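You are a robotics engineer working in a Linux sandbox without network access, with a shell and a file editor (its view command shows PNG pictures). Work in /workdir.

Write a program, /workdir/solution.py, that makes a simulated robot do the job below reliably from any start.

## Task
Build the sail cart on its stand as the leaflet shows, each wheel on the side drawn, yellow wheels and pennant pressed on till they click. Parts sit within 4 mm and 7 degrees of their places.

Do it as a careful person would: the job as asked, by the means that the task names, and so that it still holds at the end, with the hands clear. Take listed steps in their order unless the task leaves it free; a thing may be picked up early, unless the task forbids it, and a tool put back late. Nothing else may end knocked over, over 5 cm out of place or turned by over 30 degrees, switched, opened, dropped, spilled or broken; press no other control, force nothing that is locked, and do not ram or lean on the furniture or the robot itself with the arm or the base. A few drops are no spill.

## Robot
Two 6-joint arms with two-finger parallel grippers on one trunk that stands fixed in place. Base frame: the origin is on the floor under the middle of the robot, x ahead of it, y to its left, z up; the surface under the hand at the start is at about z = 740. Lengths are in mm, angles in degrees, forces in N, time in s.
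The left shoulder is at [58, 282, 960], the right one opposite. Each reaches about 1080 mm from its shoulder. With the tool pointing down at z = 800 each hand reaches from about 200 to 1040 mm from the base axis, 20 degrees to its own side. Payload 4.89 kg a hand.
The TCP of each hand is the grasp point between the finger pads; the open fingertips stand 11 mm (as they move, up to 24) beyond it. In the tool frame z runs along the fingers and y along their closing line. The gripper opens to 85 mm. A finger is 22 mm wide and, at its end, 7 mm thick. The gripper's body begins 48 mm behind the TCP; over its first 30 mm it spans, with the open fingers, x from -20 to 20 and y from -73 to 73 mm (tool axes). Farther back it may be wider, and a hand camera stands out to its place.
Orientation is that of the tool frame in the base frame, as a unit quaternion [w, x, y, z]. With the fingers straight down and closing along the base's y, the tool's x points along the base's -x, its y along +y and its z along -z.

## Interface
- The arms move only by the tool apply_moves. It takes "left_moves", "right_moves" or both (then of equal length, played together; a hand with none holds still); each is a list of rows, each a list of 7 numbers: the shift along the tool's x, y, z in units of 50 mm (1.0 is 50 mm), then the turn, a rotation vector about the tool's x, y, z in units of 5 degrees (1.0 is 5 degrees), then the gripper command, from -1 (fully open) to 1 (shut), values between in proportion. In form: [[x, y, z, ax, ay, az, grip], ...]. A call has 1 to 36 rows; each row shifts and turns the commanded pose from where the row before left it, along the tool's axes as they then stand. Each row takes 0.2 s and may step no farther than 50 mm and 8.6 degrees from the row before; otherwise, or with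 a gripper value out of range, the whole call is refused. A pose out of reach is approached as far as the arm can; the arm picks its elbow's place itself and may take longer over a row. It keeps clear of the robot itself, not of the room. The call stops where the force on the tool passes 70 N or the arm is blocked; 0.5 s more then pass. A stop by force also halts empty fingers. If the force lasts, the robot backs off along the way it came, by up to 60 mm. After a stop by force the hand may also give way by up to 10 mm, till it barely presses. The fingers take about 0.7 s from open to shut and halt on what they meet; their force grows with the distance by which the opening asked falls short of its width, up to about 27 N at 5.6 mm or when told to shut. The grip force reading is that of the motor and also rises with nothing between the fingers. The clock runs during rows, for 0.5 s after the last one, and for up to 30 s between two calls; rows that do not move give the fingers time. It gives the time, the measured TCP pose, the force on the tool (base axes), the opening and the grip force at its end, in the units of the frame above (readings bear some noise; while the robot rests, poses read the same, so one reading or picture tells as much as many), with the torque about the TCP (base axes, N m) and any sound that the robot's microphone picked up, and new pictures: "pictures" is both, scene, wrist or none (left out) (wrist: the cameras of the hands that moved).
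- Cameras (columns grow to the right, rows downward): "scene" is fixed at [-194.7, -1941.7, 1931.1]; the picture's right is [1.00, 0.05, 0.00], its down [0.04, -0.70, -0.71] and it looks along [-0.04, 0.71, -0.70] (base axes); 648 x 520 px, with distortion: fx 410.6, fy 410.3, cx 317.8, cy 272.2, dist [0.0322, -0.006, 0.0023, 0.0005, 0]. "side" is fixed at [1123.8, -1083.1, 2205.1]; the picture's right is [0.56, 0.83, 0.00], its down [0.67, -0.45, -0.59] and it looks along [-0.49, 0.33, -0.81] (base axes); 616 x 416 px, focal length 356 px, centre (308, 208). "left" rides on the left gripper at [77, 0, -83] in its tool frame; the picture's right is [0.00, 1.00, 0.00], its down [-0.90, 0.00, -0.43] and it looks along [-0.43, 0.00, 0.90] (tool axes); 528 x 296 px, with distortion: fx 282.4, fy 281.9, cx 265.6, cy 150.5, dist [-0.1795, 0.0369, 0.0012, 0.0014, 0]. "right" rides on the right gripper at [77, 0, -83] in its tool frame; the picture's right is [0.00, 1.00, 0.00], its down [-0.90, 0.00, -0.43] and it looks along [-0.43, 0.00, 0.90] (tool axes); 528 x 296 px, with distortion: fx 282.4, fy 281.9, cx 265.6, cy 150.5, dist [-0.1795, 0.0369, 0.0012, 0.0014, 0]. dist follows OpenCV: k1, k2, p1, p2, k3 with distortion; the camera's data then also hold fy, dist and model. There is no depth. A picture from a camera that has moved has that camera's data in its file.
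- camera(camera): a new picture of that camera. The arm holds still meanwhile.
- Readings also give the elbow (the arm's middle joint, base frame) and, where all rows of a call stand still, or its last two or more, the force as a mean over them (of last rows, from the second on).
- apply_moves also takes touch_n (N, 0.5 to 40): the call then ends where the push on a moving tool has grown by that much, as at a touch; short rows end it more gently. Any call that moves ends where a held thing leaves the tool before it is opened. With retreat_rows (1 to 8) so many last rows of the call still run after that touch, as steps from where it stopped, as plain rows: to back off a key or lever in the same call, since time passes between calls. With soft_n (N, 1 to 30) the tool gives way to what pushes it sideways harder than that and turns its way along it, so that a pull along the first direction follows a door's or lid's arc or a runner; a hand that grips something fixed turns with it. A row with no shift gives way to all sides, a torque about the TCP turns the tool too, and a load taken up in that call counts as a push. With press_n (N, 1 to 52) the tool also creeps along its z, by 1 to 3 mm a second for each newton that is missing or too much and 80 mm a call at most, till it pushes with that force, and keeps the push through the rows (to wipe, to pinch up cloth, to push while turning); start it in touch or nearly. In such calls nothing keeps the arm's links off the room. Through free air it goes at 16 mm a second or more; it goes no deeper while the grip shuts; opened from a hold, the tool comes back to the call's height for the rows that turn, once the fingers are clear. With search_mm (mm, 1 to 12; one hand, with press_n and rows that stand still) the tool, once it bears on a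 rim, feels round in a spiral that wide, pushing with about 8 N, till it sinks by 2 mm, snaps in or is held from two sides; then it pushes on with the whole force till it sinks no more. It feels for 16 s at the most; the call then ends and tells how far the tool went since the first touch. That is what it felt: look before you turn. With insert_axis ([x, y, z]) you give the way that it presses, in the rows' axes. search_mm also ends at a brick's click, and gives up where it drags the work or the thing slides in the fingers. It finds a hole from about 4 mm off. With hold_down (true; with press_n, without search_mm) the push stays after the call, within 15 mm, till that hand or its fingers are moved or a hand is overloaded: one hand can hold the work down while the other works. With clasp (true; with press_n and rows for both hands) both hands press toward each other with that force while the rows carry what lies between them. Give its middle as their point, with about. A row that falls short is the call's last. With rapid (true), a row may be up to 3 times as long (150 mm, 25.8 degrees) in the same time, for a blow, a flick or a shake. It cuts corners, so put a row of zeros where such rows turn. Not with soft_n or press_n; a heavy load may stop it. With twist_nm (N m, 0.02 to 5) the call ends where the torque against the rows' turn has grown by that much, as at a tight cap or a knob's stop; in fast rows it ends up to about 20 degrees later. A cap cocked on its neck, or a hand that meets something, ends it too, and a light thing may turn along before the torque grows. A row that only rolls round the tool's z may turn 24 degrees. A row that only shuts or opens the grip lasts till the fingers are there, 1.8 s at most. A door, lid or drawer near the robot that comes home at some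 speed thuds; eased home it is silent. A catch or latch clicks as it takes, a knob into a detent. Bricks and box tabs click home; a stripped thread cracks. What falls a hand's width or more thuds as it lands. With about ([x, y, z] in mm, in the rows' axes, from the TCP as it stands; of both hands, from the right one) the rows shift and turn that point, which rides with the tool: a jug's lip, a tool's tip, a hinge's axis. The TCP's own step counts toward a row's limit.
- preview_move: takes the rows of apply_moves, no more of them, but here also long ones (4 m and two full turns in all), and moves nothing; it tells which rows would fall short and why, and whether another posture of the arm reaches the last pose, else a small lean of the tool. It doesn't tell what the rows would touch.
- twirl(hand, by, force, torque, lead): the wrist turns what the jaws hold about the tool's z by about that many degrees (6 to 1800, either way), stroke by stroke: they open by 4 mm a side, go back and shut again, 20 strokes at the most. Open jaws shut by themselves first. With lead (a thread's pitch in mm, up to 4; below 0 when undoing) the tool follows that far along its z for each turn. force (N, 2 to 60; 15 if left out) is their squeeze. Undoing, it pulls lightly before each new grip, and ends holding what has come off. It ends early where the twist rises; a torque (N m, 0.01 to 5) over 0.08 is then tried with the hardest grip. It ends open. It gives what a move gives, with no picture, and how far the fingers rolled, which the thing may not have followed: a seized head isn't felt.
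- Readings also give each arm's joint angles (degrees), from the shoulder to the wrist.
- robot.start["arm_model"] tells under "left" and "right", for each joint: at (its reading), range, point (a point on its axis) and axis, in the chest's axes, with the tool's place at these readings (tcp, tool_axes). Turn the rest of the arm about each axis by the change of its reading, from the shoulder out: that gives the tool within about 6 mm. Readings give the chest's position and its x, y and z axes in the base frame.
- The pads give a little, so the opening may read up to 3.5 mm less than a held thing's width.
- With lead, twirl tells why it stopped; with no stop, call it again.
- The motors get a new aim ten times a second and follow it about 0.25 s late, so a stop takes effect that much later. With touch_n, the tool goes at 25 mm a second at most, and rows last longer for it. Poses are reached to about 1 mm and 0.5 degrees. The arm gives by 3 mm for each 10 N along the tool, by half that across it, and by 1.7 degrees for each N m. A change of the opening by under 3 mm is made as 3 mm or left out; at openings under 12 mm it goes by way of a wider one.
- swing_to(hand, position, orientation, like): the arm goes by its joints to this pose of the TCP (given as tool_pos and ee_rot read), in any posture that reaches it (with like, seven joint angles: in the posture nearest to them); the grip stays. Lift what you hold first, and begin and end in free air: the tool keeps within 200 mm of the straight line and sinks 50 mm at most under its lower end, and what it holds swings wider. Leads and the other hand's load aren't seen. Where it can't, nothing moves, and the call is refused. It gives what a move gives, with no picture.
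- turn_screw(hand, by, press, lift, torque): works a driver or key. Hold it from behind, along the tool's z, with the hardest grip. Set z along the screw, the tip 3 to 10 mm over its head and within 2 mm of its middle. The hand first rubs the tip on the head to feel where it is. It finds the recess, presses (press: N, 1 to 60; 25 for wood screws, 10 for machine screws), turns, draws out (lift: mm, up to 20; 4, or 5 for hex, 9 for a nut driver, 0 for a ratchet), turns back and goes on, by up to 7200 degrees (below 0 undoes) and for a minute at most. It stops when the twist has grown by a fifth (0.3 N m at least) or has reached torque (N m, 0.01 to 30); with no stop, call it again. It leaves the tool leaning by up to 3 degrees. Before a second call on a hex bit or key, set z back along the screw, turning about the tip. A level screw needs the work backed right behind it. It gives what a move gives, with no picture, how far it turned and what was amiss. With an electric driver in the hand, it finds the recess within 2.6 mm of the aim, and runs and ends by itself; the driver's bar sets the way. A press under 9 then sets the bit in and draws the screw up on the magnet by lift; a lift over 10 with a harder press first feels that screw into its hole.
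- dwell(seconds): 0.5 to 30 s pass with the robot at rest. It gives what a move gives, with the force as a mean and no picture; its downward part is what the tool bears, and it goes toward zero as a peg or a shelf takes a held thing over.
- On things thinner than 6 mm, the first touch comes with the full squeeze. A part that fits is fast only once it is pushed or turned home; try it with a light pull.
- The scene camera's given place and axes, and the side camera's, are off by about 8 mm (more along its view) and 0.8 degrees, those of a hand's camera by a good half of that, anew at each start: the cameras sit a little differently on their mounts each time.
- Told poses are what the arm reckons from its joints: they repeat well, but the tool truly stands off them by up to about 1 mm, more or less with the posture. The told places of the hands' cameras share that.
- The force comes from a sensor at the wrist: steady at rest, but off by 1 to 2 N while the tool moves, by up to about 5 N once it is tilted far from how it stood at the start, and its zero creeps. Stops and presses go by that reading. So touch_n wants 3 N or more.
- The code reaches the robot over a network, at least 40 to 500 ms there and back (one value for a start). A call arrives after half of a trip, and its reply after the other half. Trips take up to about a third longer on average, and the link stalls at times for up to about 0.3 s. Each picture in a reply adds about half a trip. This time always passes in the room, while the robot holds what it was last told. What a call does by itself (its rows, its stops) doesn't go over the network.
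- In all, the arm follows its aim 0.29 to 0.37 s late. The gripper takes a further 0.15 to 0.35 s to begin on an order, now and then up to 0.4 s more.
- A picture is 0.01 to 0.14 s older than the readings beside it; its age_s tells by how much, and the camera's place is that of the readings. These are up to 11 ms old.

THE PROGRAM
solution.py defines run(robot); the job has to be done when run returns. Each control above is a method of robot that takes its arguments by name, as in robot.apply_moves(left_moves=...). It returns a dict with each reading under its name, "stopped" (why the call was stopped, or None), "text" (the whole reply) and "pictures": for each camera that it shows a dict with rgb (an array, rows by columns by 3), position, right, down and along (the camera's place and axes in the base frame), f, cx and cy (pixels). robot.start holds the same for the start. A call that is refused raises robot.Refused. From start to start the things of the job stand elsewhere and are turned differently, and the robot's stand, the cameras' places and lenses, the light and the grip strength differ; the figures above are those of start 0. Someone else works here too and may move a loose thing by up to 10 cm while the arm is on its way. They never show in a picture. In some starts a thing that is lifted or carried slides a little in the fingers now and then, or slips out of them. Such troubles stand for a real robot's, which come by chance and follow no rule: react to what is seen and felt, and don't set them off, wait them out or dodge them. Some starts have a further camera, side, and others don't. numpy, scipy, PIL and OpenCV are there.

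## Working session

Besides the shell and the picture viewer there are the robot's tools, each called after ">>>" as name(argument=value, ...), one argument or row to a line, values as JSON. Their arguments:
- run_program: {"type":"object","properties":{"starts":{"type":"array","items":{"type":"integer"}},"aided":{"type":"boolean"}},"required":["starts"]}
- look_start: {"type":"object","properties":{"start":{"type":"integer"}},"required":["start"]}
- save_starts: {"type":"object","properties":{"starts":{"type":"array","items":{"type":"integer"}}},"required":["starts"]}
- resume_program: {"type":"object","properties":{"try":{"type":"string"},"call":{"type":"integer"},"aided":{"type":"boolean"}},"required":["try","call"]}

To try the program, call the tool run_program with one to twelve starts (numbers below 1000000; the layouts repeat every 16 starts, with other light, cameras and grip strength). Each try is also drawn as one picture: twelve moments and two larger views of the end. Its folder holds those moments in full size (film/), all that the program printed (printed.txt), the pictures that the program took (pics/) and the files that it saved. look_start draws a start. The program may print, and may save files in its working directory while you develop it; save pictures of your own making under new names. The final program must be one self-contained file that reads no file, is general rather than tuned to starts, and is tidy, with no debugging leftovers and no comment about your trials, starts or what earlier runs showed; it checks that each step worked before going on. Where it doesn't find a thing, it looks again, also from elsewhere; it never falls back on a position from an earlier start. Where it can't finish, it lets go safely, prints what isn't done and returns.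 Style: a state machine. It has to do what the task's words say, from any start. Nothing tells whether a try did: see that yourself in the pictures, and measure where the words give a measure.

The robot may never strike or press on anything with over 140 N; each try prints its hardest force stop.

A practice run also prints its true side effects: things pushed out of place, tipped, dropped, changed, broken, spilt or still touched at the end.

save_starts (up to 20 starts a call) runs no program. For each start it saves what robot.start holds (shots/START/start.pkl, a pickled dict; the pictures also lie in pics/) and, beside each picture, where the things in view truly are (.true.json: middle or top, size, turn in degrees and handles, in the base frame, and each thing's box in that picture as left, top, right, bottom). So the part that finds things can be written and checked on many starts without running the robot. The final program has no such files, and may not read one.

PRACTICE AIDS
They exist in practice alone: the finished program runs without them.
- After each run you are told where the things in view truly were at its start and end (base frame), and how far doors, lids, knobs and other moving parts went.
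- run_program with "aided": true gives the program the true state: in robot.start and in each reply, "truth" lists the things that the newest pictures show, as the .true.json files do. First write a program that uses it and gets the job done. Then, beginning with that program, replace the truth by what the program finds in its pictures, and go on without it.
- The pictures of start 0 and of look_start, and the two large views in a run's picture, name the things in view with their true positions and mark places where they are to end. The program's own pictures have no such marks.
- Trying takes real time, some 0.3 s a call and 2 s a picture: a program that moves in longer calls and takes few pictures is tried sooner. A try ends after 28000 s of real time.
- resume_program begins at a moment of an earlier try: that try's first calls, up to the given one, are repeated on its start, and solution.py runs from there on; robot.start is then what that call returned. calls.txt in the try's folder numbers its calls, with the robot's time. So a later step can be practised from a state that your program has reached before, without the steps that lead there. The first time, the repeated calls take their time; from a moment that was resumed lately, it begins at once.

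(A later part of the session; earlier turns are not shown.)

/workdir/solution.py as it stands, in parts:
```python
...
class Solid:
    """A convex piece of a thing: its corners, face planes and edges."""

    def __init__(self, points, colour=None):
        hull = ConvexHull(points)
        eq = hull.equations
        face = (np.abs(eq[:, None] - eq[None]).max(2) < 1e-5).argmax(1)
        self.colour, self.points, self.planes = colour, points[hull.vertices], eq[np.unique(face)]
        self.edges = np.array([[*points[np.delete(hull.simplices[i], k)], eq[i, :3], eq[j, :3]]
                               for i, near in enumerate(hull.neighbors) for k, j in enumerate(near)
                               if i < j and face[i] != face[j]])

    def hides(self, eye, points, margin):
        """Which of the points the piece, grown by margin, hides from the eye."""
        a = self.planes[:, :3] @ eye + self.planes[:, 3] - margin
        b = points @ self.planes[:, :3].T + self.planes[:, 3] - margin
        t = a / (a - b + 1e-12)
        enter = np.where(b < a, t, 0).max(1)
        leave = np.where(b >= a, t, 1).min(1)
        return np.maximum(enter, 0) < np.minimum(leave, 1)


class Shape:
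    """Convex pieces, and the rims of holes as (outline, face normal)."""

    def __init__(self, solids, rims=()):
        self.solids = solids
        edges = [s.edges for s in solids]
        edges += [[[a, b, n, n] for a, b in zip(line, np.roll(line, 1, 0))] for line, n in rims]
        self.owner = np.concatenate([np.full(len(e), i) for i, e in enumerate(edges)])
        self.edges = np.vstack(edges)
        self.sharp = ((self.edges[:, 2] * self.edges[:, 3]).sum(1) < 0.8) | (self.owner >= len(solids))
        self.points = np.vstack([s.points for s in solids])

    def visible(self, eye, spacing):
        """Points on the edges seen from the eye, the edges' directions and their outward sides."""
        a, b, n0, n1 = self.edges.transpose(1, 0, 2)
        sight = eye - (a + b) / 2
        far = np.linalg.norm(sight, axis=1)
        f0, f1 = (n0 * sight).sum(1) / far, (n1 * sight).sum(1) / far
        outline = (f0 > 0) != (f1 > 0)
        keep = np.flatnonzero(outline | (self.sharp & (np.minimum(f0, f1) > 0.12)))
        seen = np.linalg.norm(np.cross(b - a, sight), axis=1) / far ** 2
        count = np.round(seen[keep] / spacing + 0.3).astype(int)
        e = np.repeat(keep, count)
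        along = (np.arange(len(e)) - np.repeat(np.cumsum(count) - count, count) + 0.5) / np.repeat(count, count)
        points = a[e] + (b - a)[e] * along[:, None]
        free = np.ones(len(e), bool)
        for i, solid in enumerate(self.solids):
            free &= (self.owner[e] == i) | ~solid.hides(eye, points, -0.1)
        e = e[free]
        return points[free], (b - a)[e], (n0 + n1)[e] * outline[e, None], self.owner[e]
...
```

View /workdir/v/a.png

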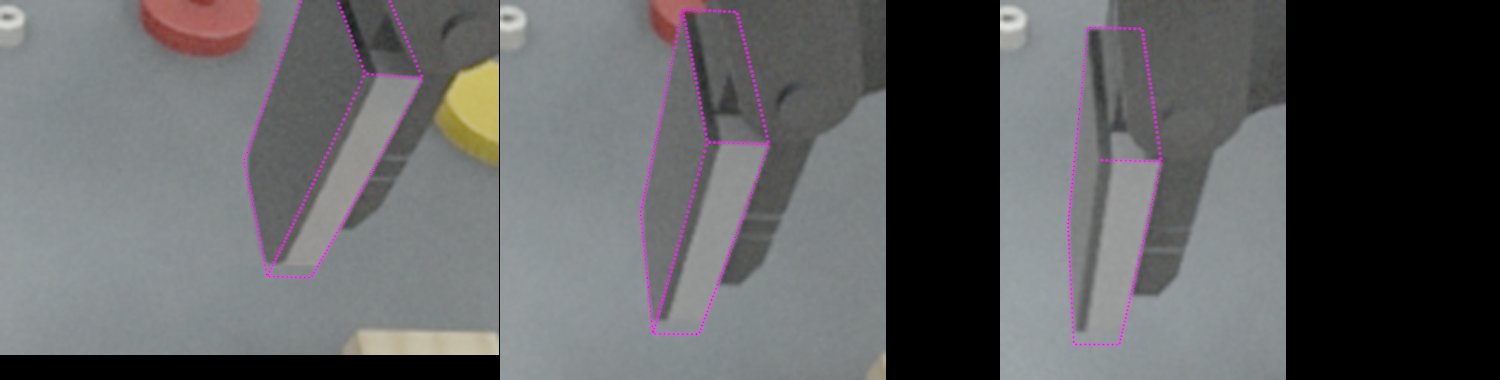

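```bash
cd /workdir
mkdir -p src; cat > src/1_geo.py <<'E'
"""Builds the sail cart as its leaflet shows: axles, beads, yellow wheels, seat, nose, mast, sail, pennant.

Every thing is modelled by convex pieces. The hand cameras are calibrated on the chassis, and the models are
fitted to the edges in their pictures. A planner picks grasps, hand-overs and paths that keep clear of the rest.
The state machine at the end of the file runs the steps and checks each. Lengths are in mm, angles in degrees.
"""
from functools import cached_property, lru_cache

import cv2
import numpy as np
from scipy.spatial import ConvexHull
from scipy.spatial.transform import Rotation

# ---------------------------------------------------------------- geometry

X, Y, Z = np.eye(3)


def norm(v):
    return np.linalg.norm(v, axis=-1)


def unit(v):
    return np.asarray(v, float) / (norm(v)[..., None] + 1e-12)


def angle(a, b):
    return np.degrees(np.arccos(np.clip((unit(a) * unit(b)).sum(-1), -1, 1)))


def turn(axis, degrees):
    return Rotation.from_rotvec(np.multiply.outer(degrees, axis), degrees=True).as_matrix()


def turn_onto(a, b):
    """The least turn that takes the direction a to b."""
    axis = np.cross(a, b)
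    return turn(unit(axis if norm(axis) > 1e-6 else np.cross(a, (0.6, 0.8, 0.1))), angle(a, b))


def rotvec(R):
    return Rotation.from_matrix(R).as_rotvec(degrees=True)


def pose(position=(0, 0, 0), rotation=np.eye(3)):
    """One pose, or a stack of them, as 4 x 4 matrices."""
    T = np.zeros(np.broadcast_shapes(np.shape(position)[:-1], np.shape(rotation)[:-2]) + (4, 4))
    T[..., :3, :3], T[..., :3, 3], T[..., 3, 3] = rotation, position, 1
    return T


def inv(T):
    return np.linalg.inv(T)


def apply(T, points):
    points = np.asarray(points, float)
    if points.ndim == 1:
        return T[..., :3, :3] @ points + T[..., :3, 3]
    return points @ np.swapaxes(T[..., :3, :3], -1, -2) + T[..., None, :3, 3]


def twist(v):
    """The pose for three shifts and three turns."""
    return pose(v[:3], turn(v[3:], 1))


def untwist(T):
    return np.concatenate([T[..., :3, 3], rotvec(T[..., :3, :3])], -1)


def box(x, y, z):
    return np.array([[a, b, c] for a in x for b in y for c in z], float)


def ring(radius, z, n):
    a = np.arange(n) * 2 * np.pi / n
    radius *= 2 / (1 + np.cos(np.pi / n))
    return np.c_[radius * np.cos(a), radius * np.sin(a), np.full(n, z)]


def lathe(n, *profile):
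    return np.vstack([ring(radius, z, n) for radius, z in profile])


def rectangle(x, y, z):
    return box(x, y, [z])[[0, 1, 3, 2]]


class Solid:
    """A convex piece of a thing: its corners, face planes and edges."""

    def __init__(self, points, colour=None, grain=3.):
        hull = ConvexHull(points)
        planes = hull.equations
        face = (np.abs(planes[:, None] - planes[None]).max(2) < 1e-5).argmax(1)
        self.colour, self.grain, self.volume = colour, grain, hull.volume
        self.points, self.planes = points[hull.vertices], planes[np.unique(face)]
        self.low, self.high = points.min(0), points.max(0)
        self.middle, self.radius = (self.low + self.high) / 2, norm(self.high - self.low) / 2
        self.edges = np.array([[*points[np.delete(hull.simplices[i], k)], planes[i, :3], planes[j, :3]]
                               for i, near in enumerate(hull.neighbors) for k, j in enumerate(near)
                               if i < j and face[i] != face[j]])

    def heights(self, points):
        return points @ self.planes[:, :3].T + self.planes[:, 3]

    @cached_property
    def cloud(self):
        """Points all over the surface."""
        axes = [np.arange(a + 0.4, b + self.grain / 2, self.grain) for a, b in zip(self.low, self.high)]
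        grid = np.stack(np.meshgrid(*axes), -1).reshape(-1, 3)
        heights = self.heights(grid)
        grid -= self.planes[heights.argmax(1), :3] * heights.max(1)[:, None]
        grid = grid[(np.abs(heights.max(1)) < self.grain / 2) & (self.heights(grid).max(1) < 0.05)]
        lines = [np.linspace(a, b, int(norm(b - a) / self.grain) + 2)[1:-1] for a, b, m, n in self.edges if m @ n < 0.8]
        return np.vstack([self.points, grid, *lines])

    def hides(self, eye, points, margin):
        """Which of the points the piece, grown by margin, hides from the eye."""
        sight, centre = points - eye, self.middle - eye
        nearest = np.clip(sight @ centre / (sight * sight).sum(1), 0, 1)[:, None] * sight
        hidden = norm(nearest - centre) < self.radius + 2 * max(margin, 0)
        if hidden.any():
            a, b = self.heights(eye) - margin, self.heights(points[hidden]) - margin
            t = a / (a - b + 1e-12)
            enter, leave = np.where(b < a, t, 0).max(1), np.where(b >= a, t, 1).min(1)
            hidden[hidden] = np.maximum(enter, 0) < np.minimum(leave, 1)
        return hidden


class Shape:
    """Convex pieces, and the rims of holes as (outline, face normal)."""

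    def __init__(self, solids, rims=()):
        self.solids = solids
        edges = [solid.edges for solid in solids]
        edges += [[[a, b, n, n] for a, b in zip(line, np.roll(line, 1, 0))] for line, n in rims]
        self.owner = np.concatenate([np.full(len(e), i) for i, e in enumerate(edges)])
        self.edges = np.vstack(edges)
        self.sharp = ((self.edges[:, 2] * self.edges[:, 3]).sum(1) < 0.8) | (self.owner >= len(solids))
        self.points = np.vstack([solid.points for solid in solids])
        self.low, self.high = self.points.min(0), self.points.max(0)
        self.middle, self.radius = (self.low + self.high) / 2, norm(self.high - self.low) / 2

    @cached_property
    def cloud(self):
        return np.vstack([solid.cloud for solid in self.solids])

    def gaps(self, points, cap):
        """How far each point is outside the shape (never more than it truly is), up to cap."""
        result = np.full(len(points), float(cap))
        near = np.flatnonzero(((points > self.low - cap) & (points < self.high + cap)).all(1))
        for solid in self.solids if len(near) else ():
            outside = norm(np.maximum(np.maximum(solid.low - points[near], points[near] - solid.high), 0))
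            close, outside = near[outside < cap], outside[outside < cap]
            gap = np.maximum(solid.heights(points[close]).max(1), np.where(outside > 0, outside, -np.inf))
            result[close] = np.minimum(result[close], gap)
        return result

    def visible(self, eye, spacing):
        """Points on the edges seen from the eye: place, edge direction, outward side (of outlines), piece."""
        a, b, n0, n1 = self.edges.transpose(1, 0, 2)
        sight = eye - (a + b) / 2
        f0, f1 = (n0 * unit(sight)).sum(1), (n1 * unit(sight)).sum(1)
        outline = (f0 > 0) != (f1 > 0)
        keep = np.flatnonzero(outline | (self.sharp & (np.minimum(f0, f1) > 0.12)))
        seen = norm(np.cross(b - a, sight)) / norm(sight) ** 2
        count = np.round(seen[keep] / spacing + 0.3).astype(int)
        e = np.repeat(keep, count)
        along = (np.arange(len(e)) - np.repeat(np.cumsum(count) - count, count) + 0.5) / np.repeat(count, count)
        points = a[e] + (b - a)[e] * along[:, None]
        free = np.ones(len(e), bool)
        for i, solid in enumerate(self.solids):
            free &= (self.owner[e] == i) | ~solid.hides(eye, points, -0.1)
        e = e[free]
        return points[free], unit(b - a)[e], (n0 + n1)[e] * outline[e, None], self.owner[e]


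def gaps(points, bodies, cap=20.):
    """How far each point is from the nearest of the bodies, given as (shape, pose), up to cap."""
    flat = points.reshape(-1, 3)
    result = np.full(len(flat), float(cap))
    low, high = flat.min(0) - cap, flat.max(0) + cap
    for shape, T in bodies:
        corners = apply(T, shape.points)
        if (corners.min(0) < high).all() and (corners.max(0) > low).all():
            result = np.minimum(result, shape.gaps((flat - T[:3, 3]) @ T[:3, :3], cap))
    return result.reshape(points.shape[:-1])


def hidden(eye, points, bodies, margin=0.):
    """Which of the points the bodies hide from the eye."""
    result = np.zeros(len(points), bool)
    for shape, T in bodies:
        back = inv(T)
        local_eye, local = apply(back, eye), apply(back, points)
        for solid in shape.solids:
            result |= solid.hides(local_eye, local, margin)
    return result
E
cat > src/2_models.py <<'E'


# ---------------------------------------------------------------- the hand, the board and the parts

TABLE_Z, BOARD_Z, DECK_Z = 740., 751., 799.
CAMERA = pose((77, 0, -83), turn(Y, -25.5) @ turn(Z, 90))
DOWN = turn(Y, 180)
ACROSS = turn(X, -90)


def fingertip(opening):
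    """How far the fingertips stand beyond the TCP."""
    return np.sqrt(57.3 ** 2 - (opening / 2 - 5.1) ** 2) - 32.8


def link(half_width, radius, *joints):
    return np.vstack([ring(radius, 0, 8)[:, [2, 0, 1]] + (x, y, z) for y, z in joints for x in (-half_width, half_width)])


@lru_cache(None)
def pads(opening):
    h, t = opening / 2, fingertip(opening)
    return Shape([Solid(box((-11, 11), (s * h, s * (h + 6.7)), (t - 37.5, t))) for s in (-1, 1)])


@lru_cache(None)
def knuckles(opening):
    h, t = opening / 2, fingertip(opening)
    crank = np.radians(34) - np.arcsin((h - 5.1) / 57.3)
    drive = (30.6 + 31.7 * np.cos(crank), 31.7 * np.sin(crank) - 83.5)
    pieces = [(box((-7.5, 7.5), (h + 6.7, h + 13.5), (t - 40, t - 4)), 3.),
              (link(14, 6.5, (h + 7.7, t - 45), (h + 25.6, t - 50.8), drive, (30.6, -83.5)), 6.),
              (link(19.5, 6, (h + 7.7, t - 45), (13.2, -77.5)), 6.)]
    return Shape([Solid(points * (1, s, 1), grain=grain) for points, grain in pieces for s in (-1, 1)])


HOUSING = [Solid(np.vstack([box((-20, 20), (-20, 20), [-48]), box((-20, 20), (-43, 43), (-72, -95))]), grain=6.),
           Solid(lathe(12, (39, -82), (40, -200)), grain=12.),
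           Solid(box((-57, -35), (-20, 20), (-123, -82)), grain=8.),
           Solid(apply(CAMERA, box((-18, 18), (-14, 14), (-33, -4))), grain=6.),
           Solid(link(6, 6, (35, -124), (78, -104))[:, [1, 0, 2]], grain=8.)]


@lru_cache(None)
def gripper(opening):
    return Shape(pads(opening).solids + knuckles(opening).solids + HOUSING)


def spread(width, room=7):
    """The opening with which the fingers go round a thing of this width."""
    return int(max(round(width + 2 * room), 16))


# The cart's frame lies in the middle of the deck's top, x towards the nose, y to the yellow wheels' side.
AXLE_X, AXLE_Z, SEAT_X, NOSE_X, MAST_X, MAST_Z = (60., -60.), -18., -50., 68., 18., -8.
DECK = Solid(box((-90, 90), (-22, 22), (-12, 0)), 'wood')
SOCKET = Solid(box((6, 30), (-12, 12), (0, 12)), 'brown')
TUBES = [Solid(lathe(20, (6.5, -28), (6.5, 28)) @ ACROSS.T + (x, 0, AXLE_Z), 'teal') for x in AXLE_X]
CHASSIS = Shape([DECK, SOCKET, *TUBES],
                [(rectangle((13.75, 22.25), (-4.25, 4.25), 12), Z), (rectangle((-60.3, -39.7), (-5.25, 5.25), 0), Z),
                 (rectangle((62.75, 73.25), (-10.3, 10.3), 0), Z)])
STAND = Shape([Solid(box((-40, 40), (-30, 30), (-48, -7)), 'wood')])
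CHASSIS_ON_STAND = Shape(CHASSIS.solids + STAND.solids, [(e[:2], Z) for e in CHASSIS.edges[CHASSIS.owner > 3]])
BOARD = Shape([Solid(box((-420, 420), (-170, 170), (-59, -48)))])
TABLE = Shape([Solid(box((-640, 640), (-210, 600), (-100, -59)))])
HOLDERS = Shape([Solid(box((173, 207), (-94, -66), (-48, -38)), 'wood'), Solid(box((256, 284), (-97, -63), (-48, -38)), 'wood'),
                 Solid(box((177, 203), (87, 113), (-48, -27)), 'wood')])
PINS = Shape([Solid(box((x - r, x + r), (y - r, y + r), (-48, top)), 'wood')
              for x, y, r, top in [(355, -80, 2.5, -41), (-297, 30, 2.5, -41), (-350, 30, 2.5, -41), (310, 70, 4, -20)]])
LABEL = Shape([Solid(box((-57, 57), (-168, -145), (-49, -47.8)))])
LEAFLET = Shape([Solid(np.vstack([box((-290, 290), (190, 430), [-59]), box((-290, 290), (325, 430), [215])]))])
WALL = Shape([Solid(box((-760, -670), (-900, 600), (-100, 700)))])
MAST_HOME, SAIL_HOME = pose((190, 100, -48)), pose((310, 70, -48), turn(Z, -90))


class Kind:
    """A kind of part: its shape, the colour to find it by, and where it may be gripped.

    A site is (middle of the contact, closing axis, width, cost, holds), and a hold is (how far the contact is
    behind the fingertips, how far off the pads' middle, cost).
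    """

    def __init__(self, name, shape, colour, sites, is_round=False):
        self.name, self.shape, self.colour, self.sites, self.is_round = name, shape, colour, sites, is_round
        self.spins = pose(rotation=turn(Z, np.arange(0, 360 if is_round else 1, 15)))
        self.marked = [solid for solid in shape.solids if solid.colour == colour] or shape.solids
        self.centre = np.average([s.points.mean(0) for s in shape.solids], 0, [s.volume for s in shape.solids])

    @cached_property
    def rests(self):
        """The directions, in the part's frame, that can point up while it lies still; upright comes first."""
        hull, ups = Solid(self.shape.points), [Z]
        heights = hull.heights(self.centre)
        for plane, height in zip(hull.planes, heights):
            up = -plane[:3]
            up = np.array([np.hypot(*up[:2]), 0, up[2]]) if self.is_round else up
            if hull.heights(self.centre - plane[:3] * height).max() < 1.5 and angle(ups, up).min() > 14:
                ups.append(up)
        return np.array(ups)

    @cached_property
    def grasps(self):
        """Tool poses in the part's frame, with their widths and costs; a round part's spins are left out."""
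        found = []
        for middle, closing, width, site_cost, holds in self.sites:
            closing = unit(closing)
            first = unit(np.cross(closing, X if abs(closing[1]) > 0.5 else Y))
            for y in (closing,) if self.is_round and not closing[2] else (closing, -closing):
                for z in turn(y, np.arange(0, 360, 15)) @ first:
                    x = np.cross(y, z)
                    for depth, offset, cost in holds:
                        for side in {offset, -offset}:
                            G = pose(middle - z * (fingertip(width) - depth) - x * side, np.c_[x, y, z])
                            cloud = apply(inv(G), self.shape.cloud)
                            if (gripper(round(width + 3.4)).gaps(cloud, 2).min() > 1.2 and all(
                                    gripper(spread(width)).gaps(cloud + Z * back, 3).min() > 2 for back in (0, 15, 30))):
                                found.append((G, width, site_cost + cost))
        return tuple(np.array(column) for column in zip(*found))


def sail_panels():
    x = np.array([-9.4, -0.3, 5.5, 8.5, 8.5, 5.5, -0.3, -9.4])
    low, high = np.linspace(-62.3, 62.3, 8), np.linspace(-44.1, 44.1, 8)
    return [Solid(np.array([[x[k] - t, y[k], z] for k in (i, i + 1) for t in (0, 1.2) for y, z in ((low, 3.5), (high, 100.3))]),
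                  'blue' if i % 2 else None) for i in range(7)]


LOW_HOLDS = [(4.5, 0, 0.3), (9, 0, 0), (4.5, 6, 0.8)]
FULL_HOLDS = [(11, 0, 0), (5, 0, 0.6)]
END_HOLDS = [(2.5, 0, 0), (7, 8.5, 0)]
AXLE = Kind('axle', Shape([Solid(lathe(36, (25.8, 0.2), (25.8, 12.4)), 'red'), Solid(lathe(20, (6.8, 12.4), (6.8, 25)), 'red'),
                           Solid(lathe(12, (2.5, 25), (2.5, 104)), 'wood')]), 'red',
            [((0, 0, 6.3), Y, 52, 0, LOW_HOLDS), ((0, 0, 48), Y, 5, 0.2, [(12, 0, 0)]), ((0, 0, 68), Y, 5, 0.2, [(12, 0, 0)]),
             ((0, 0, 88), Y, 5, 0.8, [(12, 0, 0)])], True)
BEAD = Kind('bead', Shape([Solid(lathe(20, (6.9, 0.1), (6.9, 11.9)), 'white')], [(ring(3, 0.1, 12), -Z), (ring(3, 11.9, 12), Z)]), 'white',
            [((0, 0, 6), Y, 14, 0, [(4.5, 0, 0.2), (8, 0, 0), (4.5, 6, 0.6)]), ((0, 0, 2.5), Y, 14, 0.7, END_HOLDS),
             ((0, 0, 9.5), Y, 14, 0.7, END_HOLDS)], True)
WHEEL = Kind('yellow wheel', Shape([Solid(lathe(36, (25.9, 0.3), (25.9, 12.7)), 'yellow')], [(ring(2.85, 0.3, 12), -Z)]), 'yellow',
             [((0, 0, 6.5), Y, 52, 0, LOW_HOLDS), ((17, 0, 6.5), Z, 13, 0.2, [(7, 0, 0)])], True)
SEAT = Kind('seat', Shape([Solid(box((-18, 18), (-17, 17), (0, 11.7)), 'green'), Solid(box((-10, 10), (-5, 5), (-8.7, 0)), 'green'),
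                           Solid(np.vstack([box((-17.7, -10.9), (-17, 17), [11.7]), box((-24, -17.4), (-17, 17), [38])]), 'green')]), 'green',
            [((-3, 0, 7), Y, 34, 0, [(4.5, 0, 0), (9, 0, 0)]), ((-18.3, 0, 28), (0.97, 0, 0.24), 6.5, 0.6, [(8, 0, 0)]),
             ((-17.5, 0, 26), Y, 34, 1.2, [(6, 0, 0)]), ((8, 0, 1.5), Z, 20.5, 1.5, [(6, 0, 0)])])
NOSE = Kind('nose', Shape([Solid(np.vstack([box((-16, 7.8), (-19, 19), (0, 18)), box([34.2], (-5, 5), (0, 4.7))]), 'purple'),
                           Solid(box((-4.9, 4.9), (-10, 10), (-9, 0)), 'purple')]), 'purple',
            [((-3, 0, 9), Y, 38, 0, [(6, 0, 0), (11, 0, 0.1)]), ((0, 0, 4.5), Z, 27, 1, [(8, 0, 0)]),
             ((9.1, 0, 2.5), X, 50, 3, [(5, 0, 0)]), ((0, 0, -5), Y, 20, 1.5, [(3, 0, 0), (8, 8, 0)])])
MAST = Kind('mast', Shape([Solid(np.vstack([box((-4, 4), (-4, 4), (0, 166.5)), box((-3, 3), (-3, 3), [169.8])]), 'timber'),
                           Solid(box((-8, 8), (-8, 8), (36, 47)), 'timber'), Solid(lathe(12, (1.95, 169.8), (1.95, 178)), 'timber')]), 'timber',
            [((0, 0, z), closing, 8, cost, [(12, 0, 0)]) for z, cost in ((16, 1), (70, 0), (105, 0), (150, 0.2)) for closing in (X, Y)])
SAIL = Kind('sail', Shape([Solid(box((-7.5, 7.5), (-7.5, 7.5), (0, 120)), 'wood'), *sail_panels()],
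                          [(rectangle((-4.4, 4.4), (-4.4, 4.4), 120), Z)]), 'blue',
            [((0, 0, 112), Y, 15, 0, [(9, 0, 0), (6, 4, 0.3), (12, 4, 0.1)]), ((0, 0, 112), X, 15, 0.3, [(9, 0, 0), (6, 4, 0.3)]),
             *[((-3, 0, z), Y, 15, 1, [(5, 0, 0)]) for z in (30, 70)],
             *[((-5.5, 46 * s, 50), (0.87, 0.49 * s, 0.04), 1.2, 3, [(6, 0, 0)]) for s in (-1, 1)]])
PENNANT = Kind('pennant', Shape([Solid(lathe(20, (6.9, 0), (6.9, 17), (3.8, 20)), 'orange'),
                                 Solid(np.array([[x, y, z] for y in (-1, 1) for x, z in ((6, 3.5), (6, 18), (32.5, 11))], float), 'orange')]),
               'orange', [((0, 0, 10), Z, 20, 0.5, [(5.5, 0, 0), (5.5, 4.5, 0.1), (9, 4.5, 0.1)]), ((0, 0, 10), Y, 14, 0, [(6, 0, 0), (6, 4.5, 0.2)]),
                          ((15, 0, 11), Y, 2, 0.4, [(5, 0, 0), (9, 6, 0), (5, 5, 0.1)])])
E
cat > src/3_kin.py <<'E'


# ---------------------------------------------------------------- the arms' kinematics

SIDE = {'left': 1, 'right': -1}
OTHER = {'left': 'right', 'right': 'left'}
UPPER_ARM, FOREARM, WRIST_LINK, WRIST_OFFSET, HAND_LENGTH = 425., 392., 100., 134., 242.
JOINT_LOW, JOINT_HIGH = np.array([-100, -60, 16, -30, 18, -171]), np.array([100, 105, 155, 262, 162, 171])


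def shoulder(hand):
    return np.array([60., 420. * SIDE[hand], 960.])


def joints_for(hand, T):
    """The six joint angles for tool poses; a pose out of reach gives a straight elbow."""
    s, x, z = SIDE[hand], T[..., :3, 0], T[..., :3, 2]
    w = T[..., :3, 3] - HAND_LENGTH * z - shoulder(hand)
    out = np.sqrt(np.maximum(w[..., 0] ** 2 + w[..., 1] ** 2 - WRIST_OFFSET ** 2, 1))
    heading = np.arctan2(w[..., 1], w[..., 0]) + s * np.arctan2(WRIST_OFFSET, out)
    ahead = np.stack([np.cos(heading), np.sin(heading), 0 * heading], -1)
    across = np.cross(Z, ahead)
    wrist = unit(np.cross(z, across))
    r, h = out - WRIST_LINK * (wrist * ahead).sum(-1), w[..., 2] - WRIST_LINK * wrist[..., 2]
    elbow = np.arccos(np.clip((r * r + h * h - UPPER_ARM ** 2 - FOREARM ** 2) / (2 * UPPER_ARM * FOREARM), -1, 1))
    lift = np.arctan2(r, h) - np.arctan2(FOREARM * np.sin(elbow), UPPER_ARM + FOREARM * np.cos(elbow))
    pitch = lift + elbow - np.arctan2(-wrist[..., 2], (wrist * ahead).sum(-1))
    swing = np.pi / 2 + np.arcsin(np.clip(s * (z * across).sum(-1), -1, 1))
    roll = np.arctan2(s * (np.cross(wrist, x) * z).sum(-1), -(wrist * x).sum(-1))
    return np.degrees(np.stack([-s * heading, lift, elbow, pitch, swing, roll], -1))


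def arm_at(hand, joints):
    """Tool poses for joint angles, and the corners of the arm's chain from the shoulder to the wrist."""
    s = SIDE[hand]
    base, lift, elbow, pitch, swing, roll = np.moveaxis(np.radians(joints), -1, 0)[..., None]
    ahead = np.cos(base) * X - s * np.sin(base) * Y
    across = np.cross(Z, ahead)
    wrist = np.cos(lift + elbow - pitch) * ahead - np.sin(lift + elbow - pitch) * Z
    z = np.sin(swing) * np.cross(across, wrist) - s * np.cos(swing) * across
    x = -np.cos(roll) * wrist + s * np.sin(roll) * np.cross(z, wrist)
    inward = -s * WRIST_OFFSET * across
    chain = np.cumsum(np.stack([shoulder(hand) + inward, UPPER_ARM * (np.sin(lift) * ahead + np.cos(lift) * Z), -inward,
                                FOREARM * (np.sin(lift + elbow) * ahead + np.cos(lift + elbow) * Z), inward,
                                WRIST_LINK * wrist], -2), -2)
    return pose(chain[..., 5, :] + HAND_LENGTH * z, np.stack([x, np.cross(z, x), z], -1)), chain


def strain(hand, T):
    """A cost that grows as tool poses come near the joints' limits, and is infinite beyond them."""
    joints = joints_for(hand, T)
    slack = np.minimum(joints - JOINT_LOW, JOINT_HIGH - joints)
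    return np.where((slack > 0).all(-1), (np.maximum(1 - slack / 22, 0) ** 2).sum(-1), np.inf)


def arm_balls(hand, T):
    """Centres and radii of balls that cover the arm, up to the gripper's body, for tool poses."""
    chain = arm_at(hand, joints_for(hand, T))[1]
    chain = np.concatenate([chain, apply(T, [[0, 0, -110]])], -2)
    links = [(0.3, 1, 8, 60), (0, 1, 3, 62), (0, 1, 11, 48), (-0.1, 1, 4, 47), (-0.2, 1, 4, 47), (-0.2, 1, 5, 46)]
    centres = [chain[..., i, None, :] + np.linspace(a, b, n)[:, None] * (chain[..., i + 1, None, :] - chain[..., i, None, :])
               for i, (a, b, n, _) in enumerate(links)]
    return np.concatenate(centres, -2), np.concatenate([np.full(n, float(r)) for _, _, n, r in links])
E
cat > t1.py <<'E'
import time
for f in('1_geo','2_models','3_kin'): exec(open(f'src/{f}.py').read())
np.set_printoptions(precision=2,suppress=True,linewidth=200)
print(len(gripper(30).cloud),[len(s.cloud) for s in gripper(30).solids],gripper(85).high,gripper(0).high)
for k in(AXLE,BEAD,WHEEL,SEAT,NOSE,MAST,SAIL,PENNANT):
    t=time.time();G,w,c=k.grasps
    print(k.name,len(k.shape.cloud),len(G),dict(zip(*[a.tolist() for a in np.unique(w,return_counts=True)])),len(k.rests),k.rests[:4].round(2).tolist(),round(time.time()-t,1))
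T=pose([725.9,147.1,960.1],turn(Z,-90)@turn(Y,-40)@DOWN);q=joints_for('left',T);print(q,abs(arm_at('left',q)[0]-T).max(),arm_balls('left',T[None])[0].shape)
E
python3 t1.py
```

```text
3900 [338, 338, 271, 271, 388, 388, 287, 277, 555, 327, 162, 210, 88] [103.84  74.86  10.61] [103.84  61.96  24.27]
axle 1089 137 {5: 53, 52: 84} 4 [[0.0, 0.0, 1.0], [0.97, 0.0, -0.25], [1.0, 0.0, 0.0], [0.0, 0.0, -1.0]] 0.4
bead 118 240 {14: 240} 3 [[0.0, 0.0, 1.0], [1.0, 0.0, -0.0], [0.0, 0.0, -1.0]] 0.3
yellow wheel 800 144 {13: 48, 52: 96} 3 [[0.0, 0.0, 1.0], [1.0, 0.0, -0.0], [0.0, 0.0, -1.0]] 0.4
seat 1092 204 {6.5: 30, 20.5: 30, 34.0: 144} 10 [[0.0, 0.0, 1.0], [0.99, -0.0, 0.16], [-1.0, 0.0, -0.0], [0.0, 1.0, -0.0]] 0.7
nose 860 194 {20: 2, 27: 48, 38: 96, 50: 48} 15 [[0.0, 0.0, 1.0], [-0.33, -0.61, 0.72], [-0.33, 0.61, 0.72], [1.0, 0.0, 0.0]] 0.7
mast 1108 260 {8: 260} 6 [[0.0, 0.0, 1.0], [-0.0, 1.0, -0.03], [1.0, 0.0, -0.03], [-0.0, -1.0, -0.03]] 1.0
sail 4122 108 {15: 108} 5 [[0.0, 0.0, 1.0], [-0.99, 0.17, -0.0], [-0.99, -0.17, -0.0], [1.0, -0.0, -0.0]] 1.6
pennant 277 424 {2: 40, 14: 144, 20: 240} 27 [[0.0, 0.0, 1.0], [-0.3, -0.0, -0.95], [-0.39, -0.39, 0.84], [-0.4, 0.0, 0.92]] 0.7
[ -1.44  30.27  86.97 116.04  50.02 -91.87] 1.3039880286669359e-10 (1, 35, 3)
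```

```bash
cd /workdir; ls -la . src dev runs
```

```text
.:
total 92
drwxr-xr-x  9 agent agent  4096 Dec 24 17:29 .
drwxr-xr-x 22 root  root   4096 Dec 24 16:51 ..
-rw-r--r--  1 agent agent   609 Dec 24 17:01 crop.py
drwxr-xr-x  2 agent agent  4096 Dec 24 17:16 dev
-rw-r--r--  1 agent agent  1746 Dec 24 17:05 m1.py
-rw-r--r--  1 agent agent  1080 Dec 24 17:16 m2.py
-rw-r--r--  1 agent agent  5707 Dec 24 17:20 m3.py
-rw-r--r--  1 agent agent  1737 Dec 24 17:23 m4.py
-rw-r--r--  1 agent agent    55 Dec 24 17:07 mk.sh
-rw-r--r--  1 agent agent   519 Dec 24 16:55 mont.py
drwxr-xr-x  2 agent agent  4096 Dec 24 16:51 pics
drwxr-xr-x  6 agent agent  4096 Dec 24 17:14 runs
drwxr-xr-x 18 agent agent  4096 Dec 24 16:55 shots
-rw-r--r--  1 agent agent 10448 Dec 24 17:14 solution.py
drwxr-xr-x  2 agent agent  4096 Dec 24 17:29 src
drwxr-xr-x  3 agent agent  4096 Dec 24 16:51 start0
-rw-r--r--  1 agent agent   671 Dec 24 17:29 t1.py
-rw-r--r--  1 agent agent   447 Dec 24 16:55 tr.py
drwxr-xr-x  2 agent agent  4096 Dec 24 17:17 v

dev:
total 36
drwxr-xr-x 2 agent agent 4096 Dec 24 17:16 .
drwxr-xr-x 9 agent agent 4096 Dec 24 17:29 ..
-rw-r--r-- 1 agent agent 2286 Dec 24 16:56 base.py
-rw-r--r-- 1 agent agent 2991 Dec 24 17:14 base2.py
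-rw-r--r-- 1 agent agent 4077 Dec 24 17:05 geo.py
-rw-r--r-- 1 agent agent 2426 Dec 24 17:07 kin.py
-rw-r--r-- 1 agent agent 5394 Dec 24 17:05 off.py
-rw-r--r-- 1 agent agent  340 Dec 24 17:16 shapes0.py

runs:
total 24
drwxr-xr-x 6 agent agent 4096 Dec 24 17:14 .
drwxr-xr-x 9 agent agent 4096 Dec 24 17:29 ..
drwxr-xr-x 4 agent agent 4096 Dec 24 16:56 002_start0
drwxr-xr-x 4 agent agent 4096 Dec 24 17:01 003_start0
drwxr-xr-x 4 agent agent 4096 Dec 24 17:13 004_start0
drwxr-xr-x 4 agent agent 4096 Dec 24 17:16 005_start0

src:
total 36
drwxr-xr-x 2 agent agent 4096 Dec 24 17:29 .
drwxr-xr-x 9 agent agent 4096 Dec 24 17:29 ..
-rw-r--r-- 1 agent agent 8317 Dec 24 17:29 1_geo.py
-rw-r--r-- 1 agent agent 9912 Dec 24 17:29 2_models.py
-rw-r--r-- 1 agent agent 3560 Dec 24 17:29 3_kin.py
```

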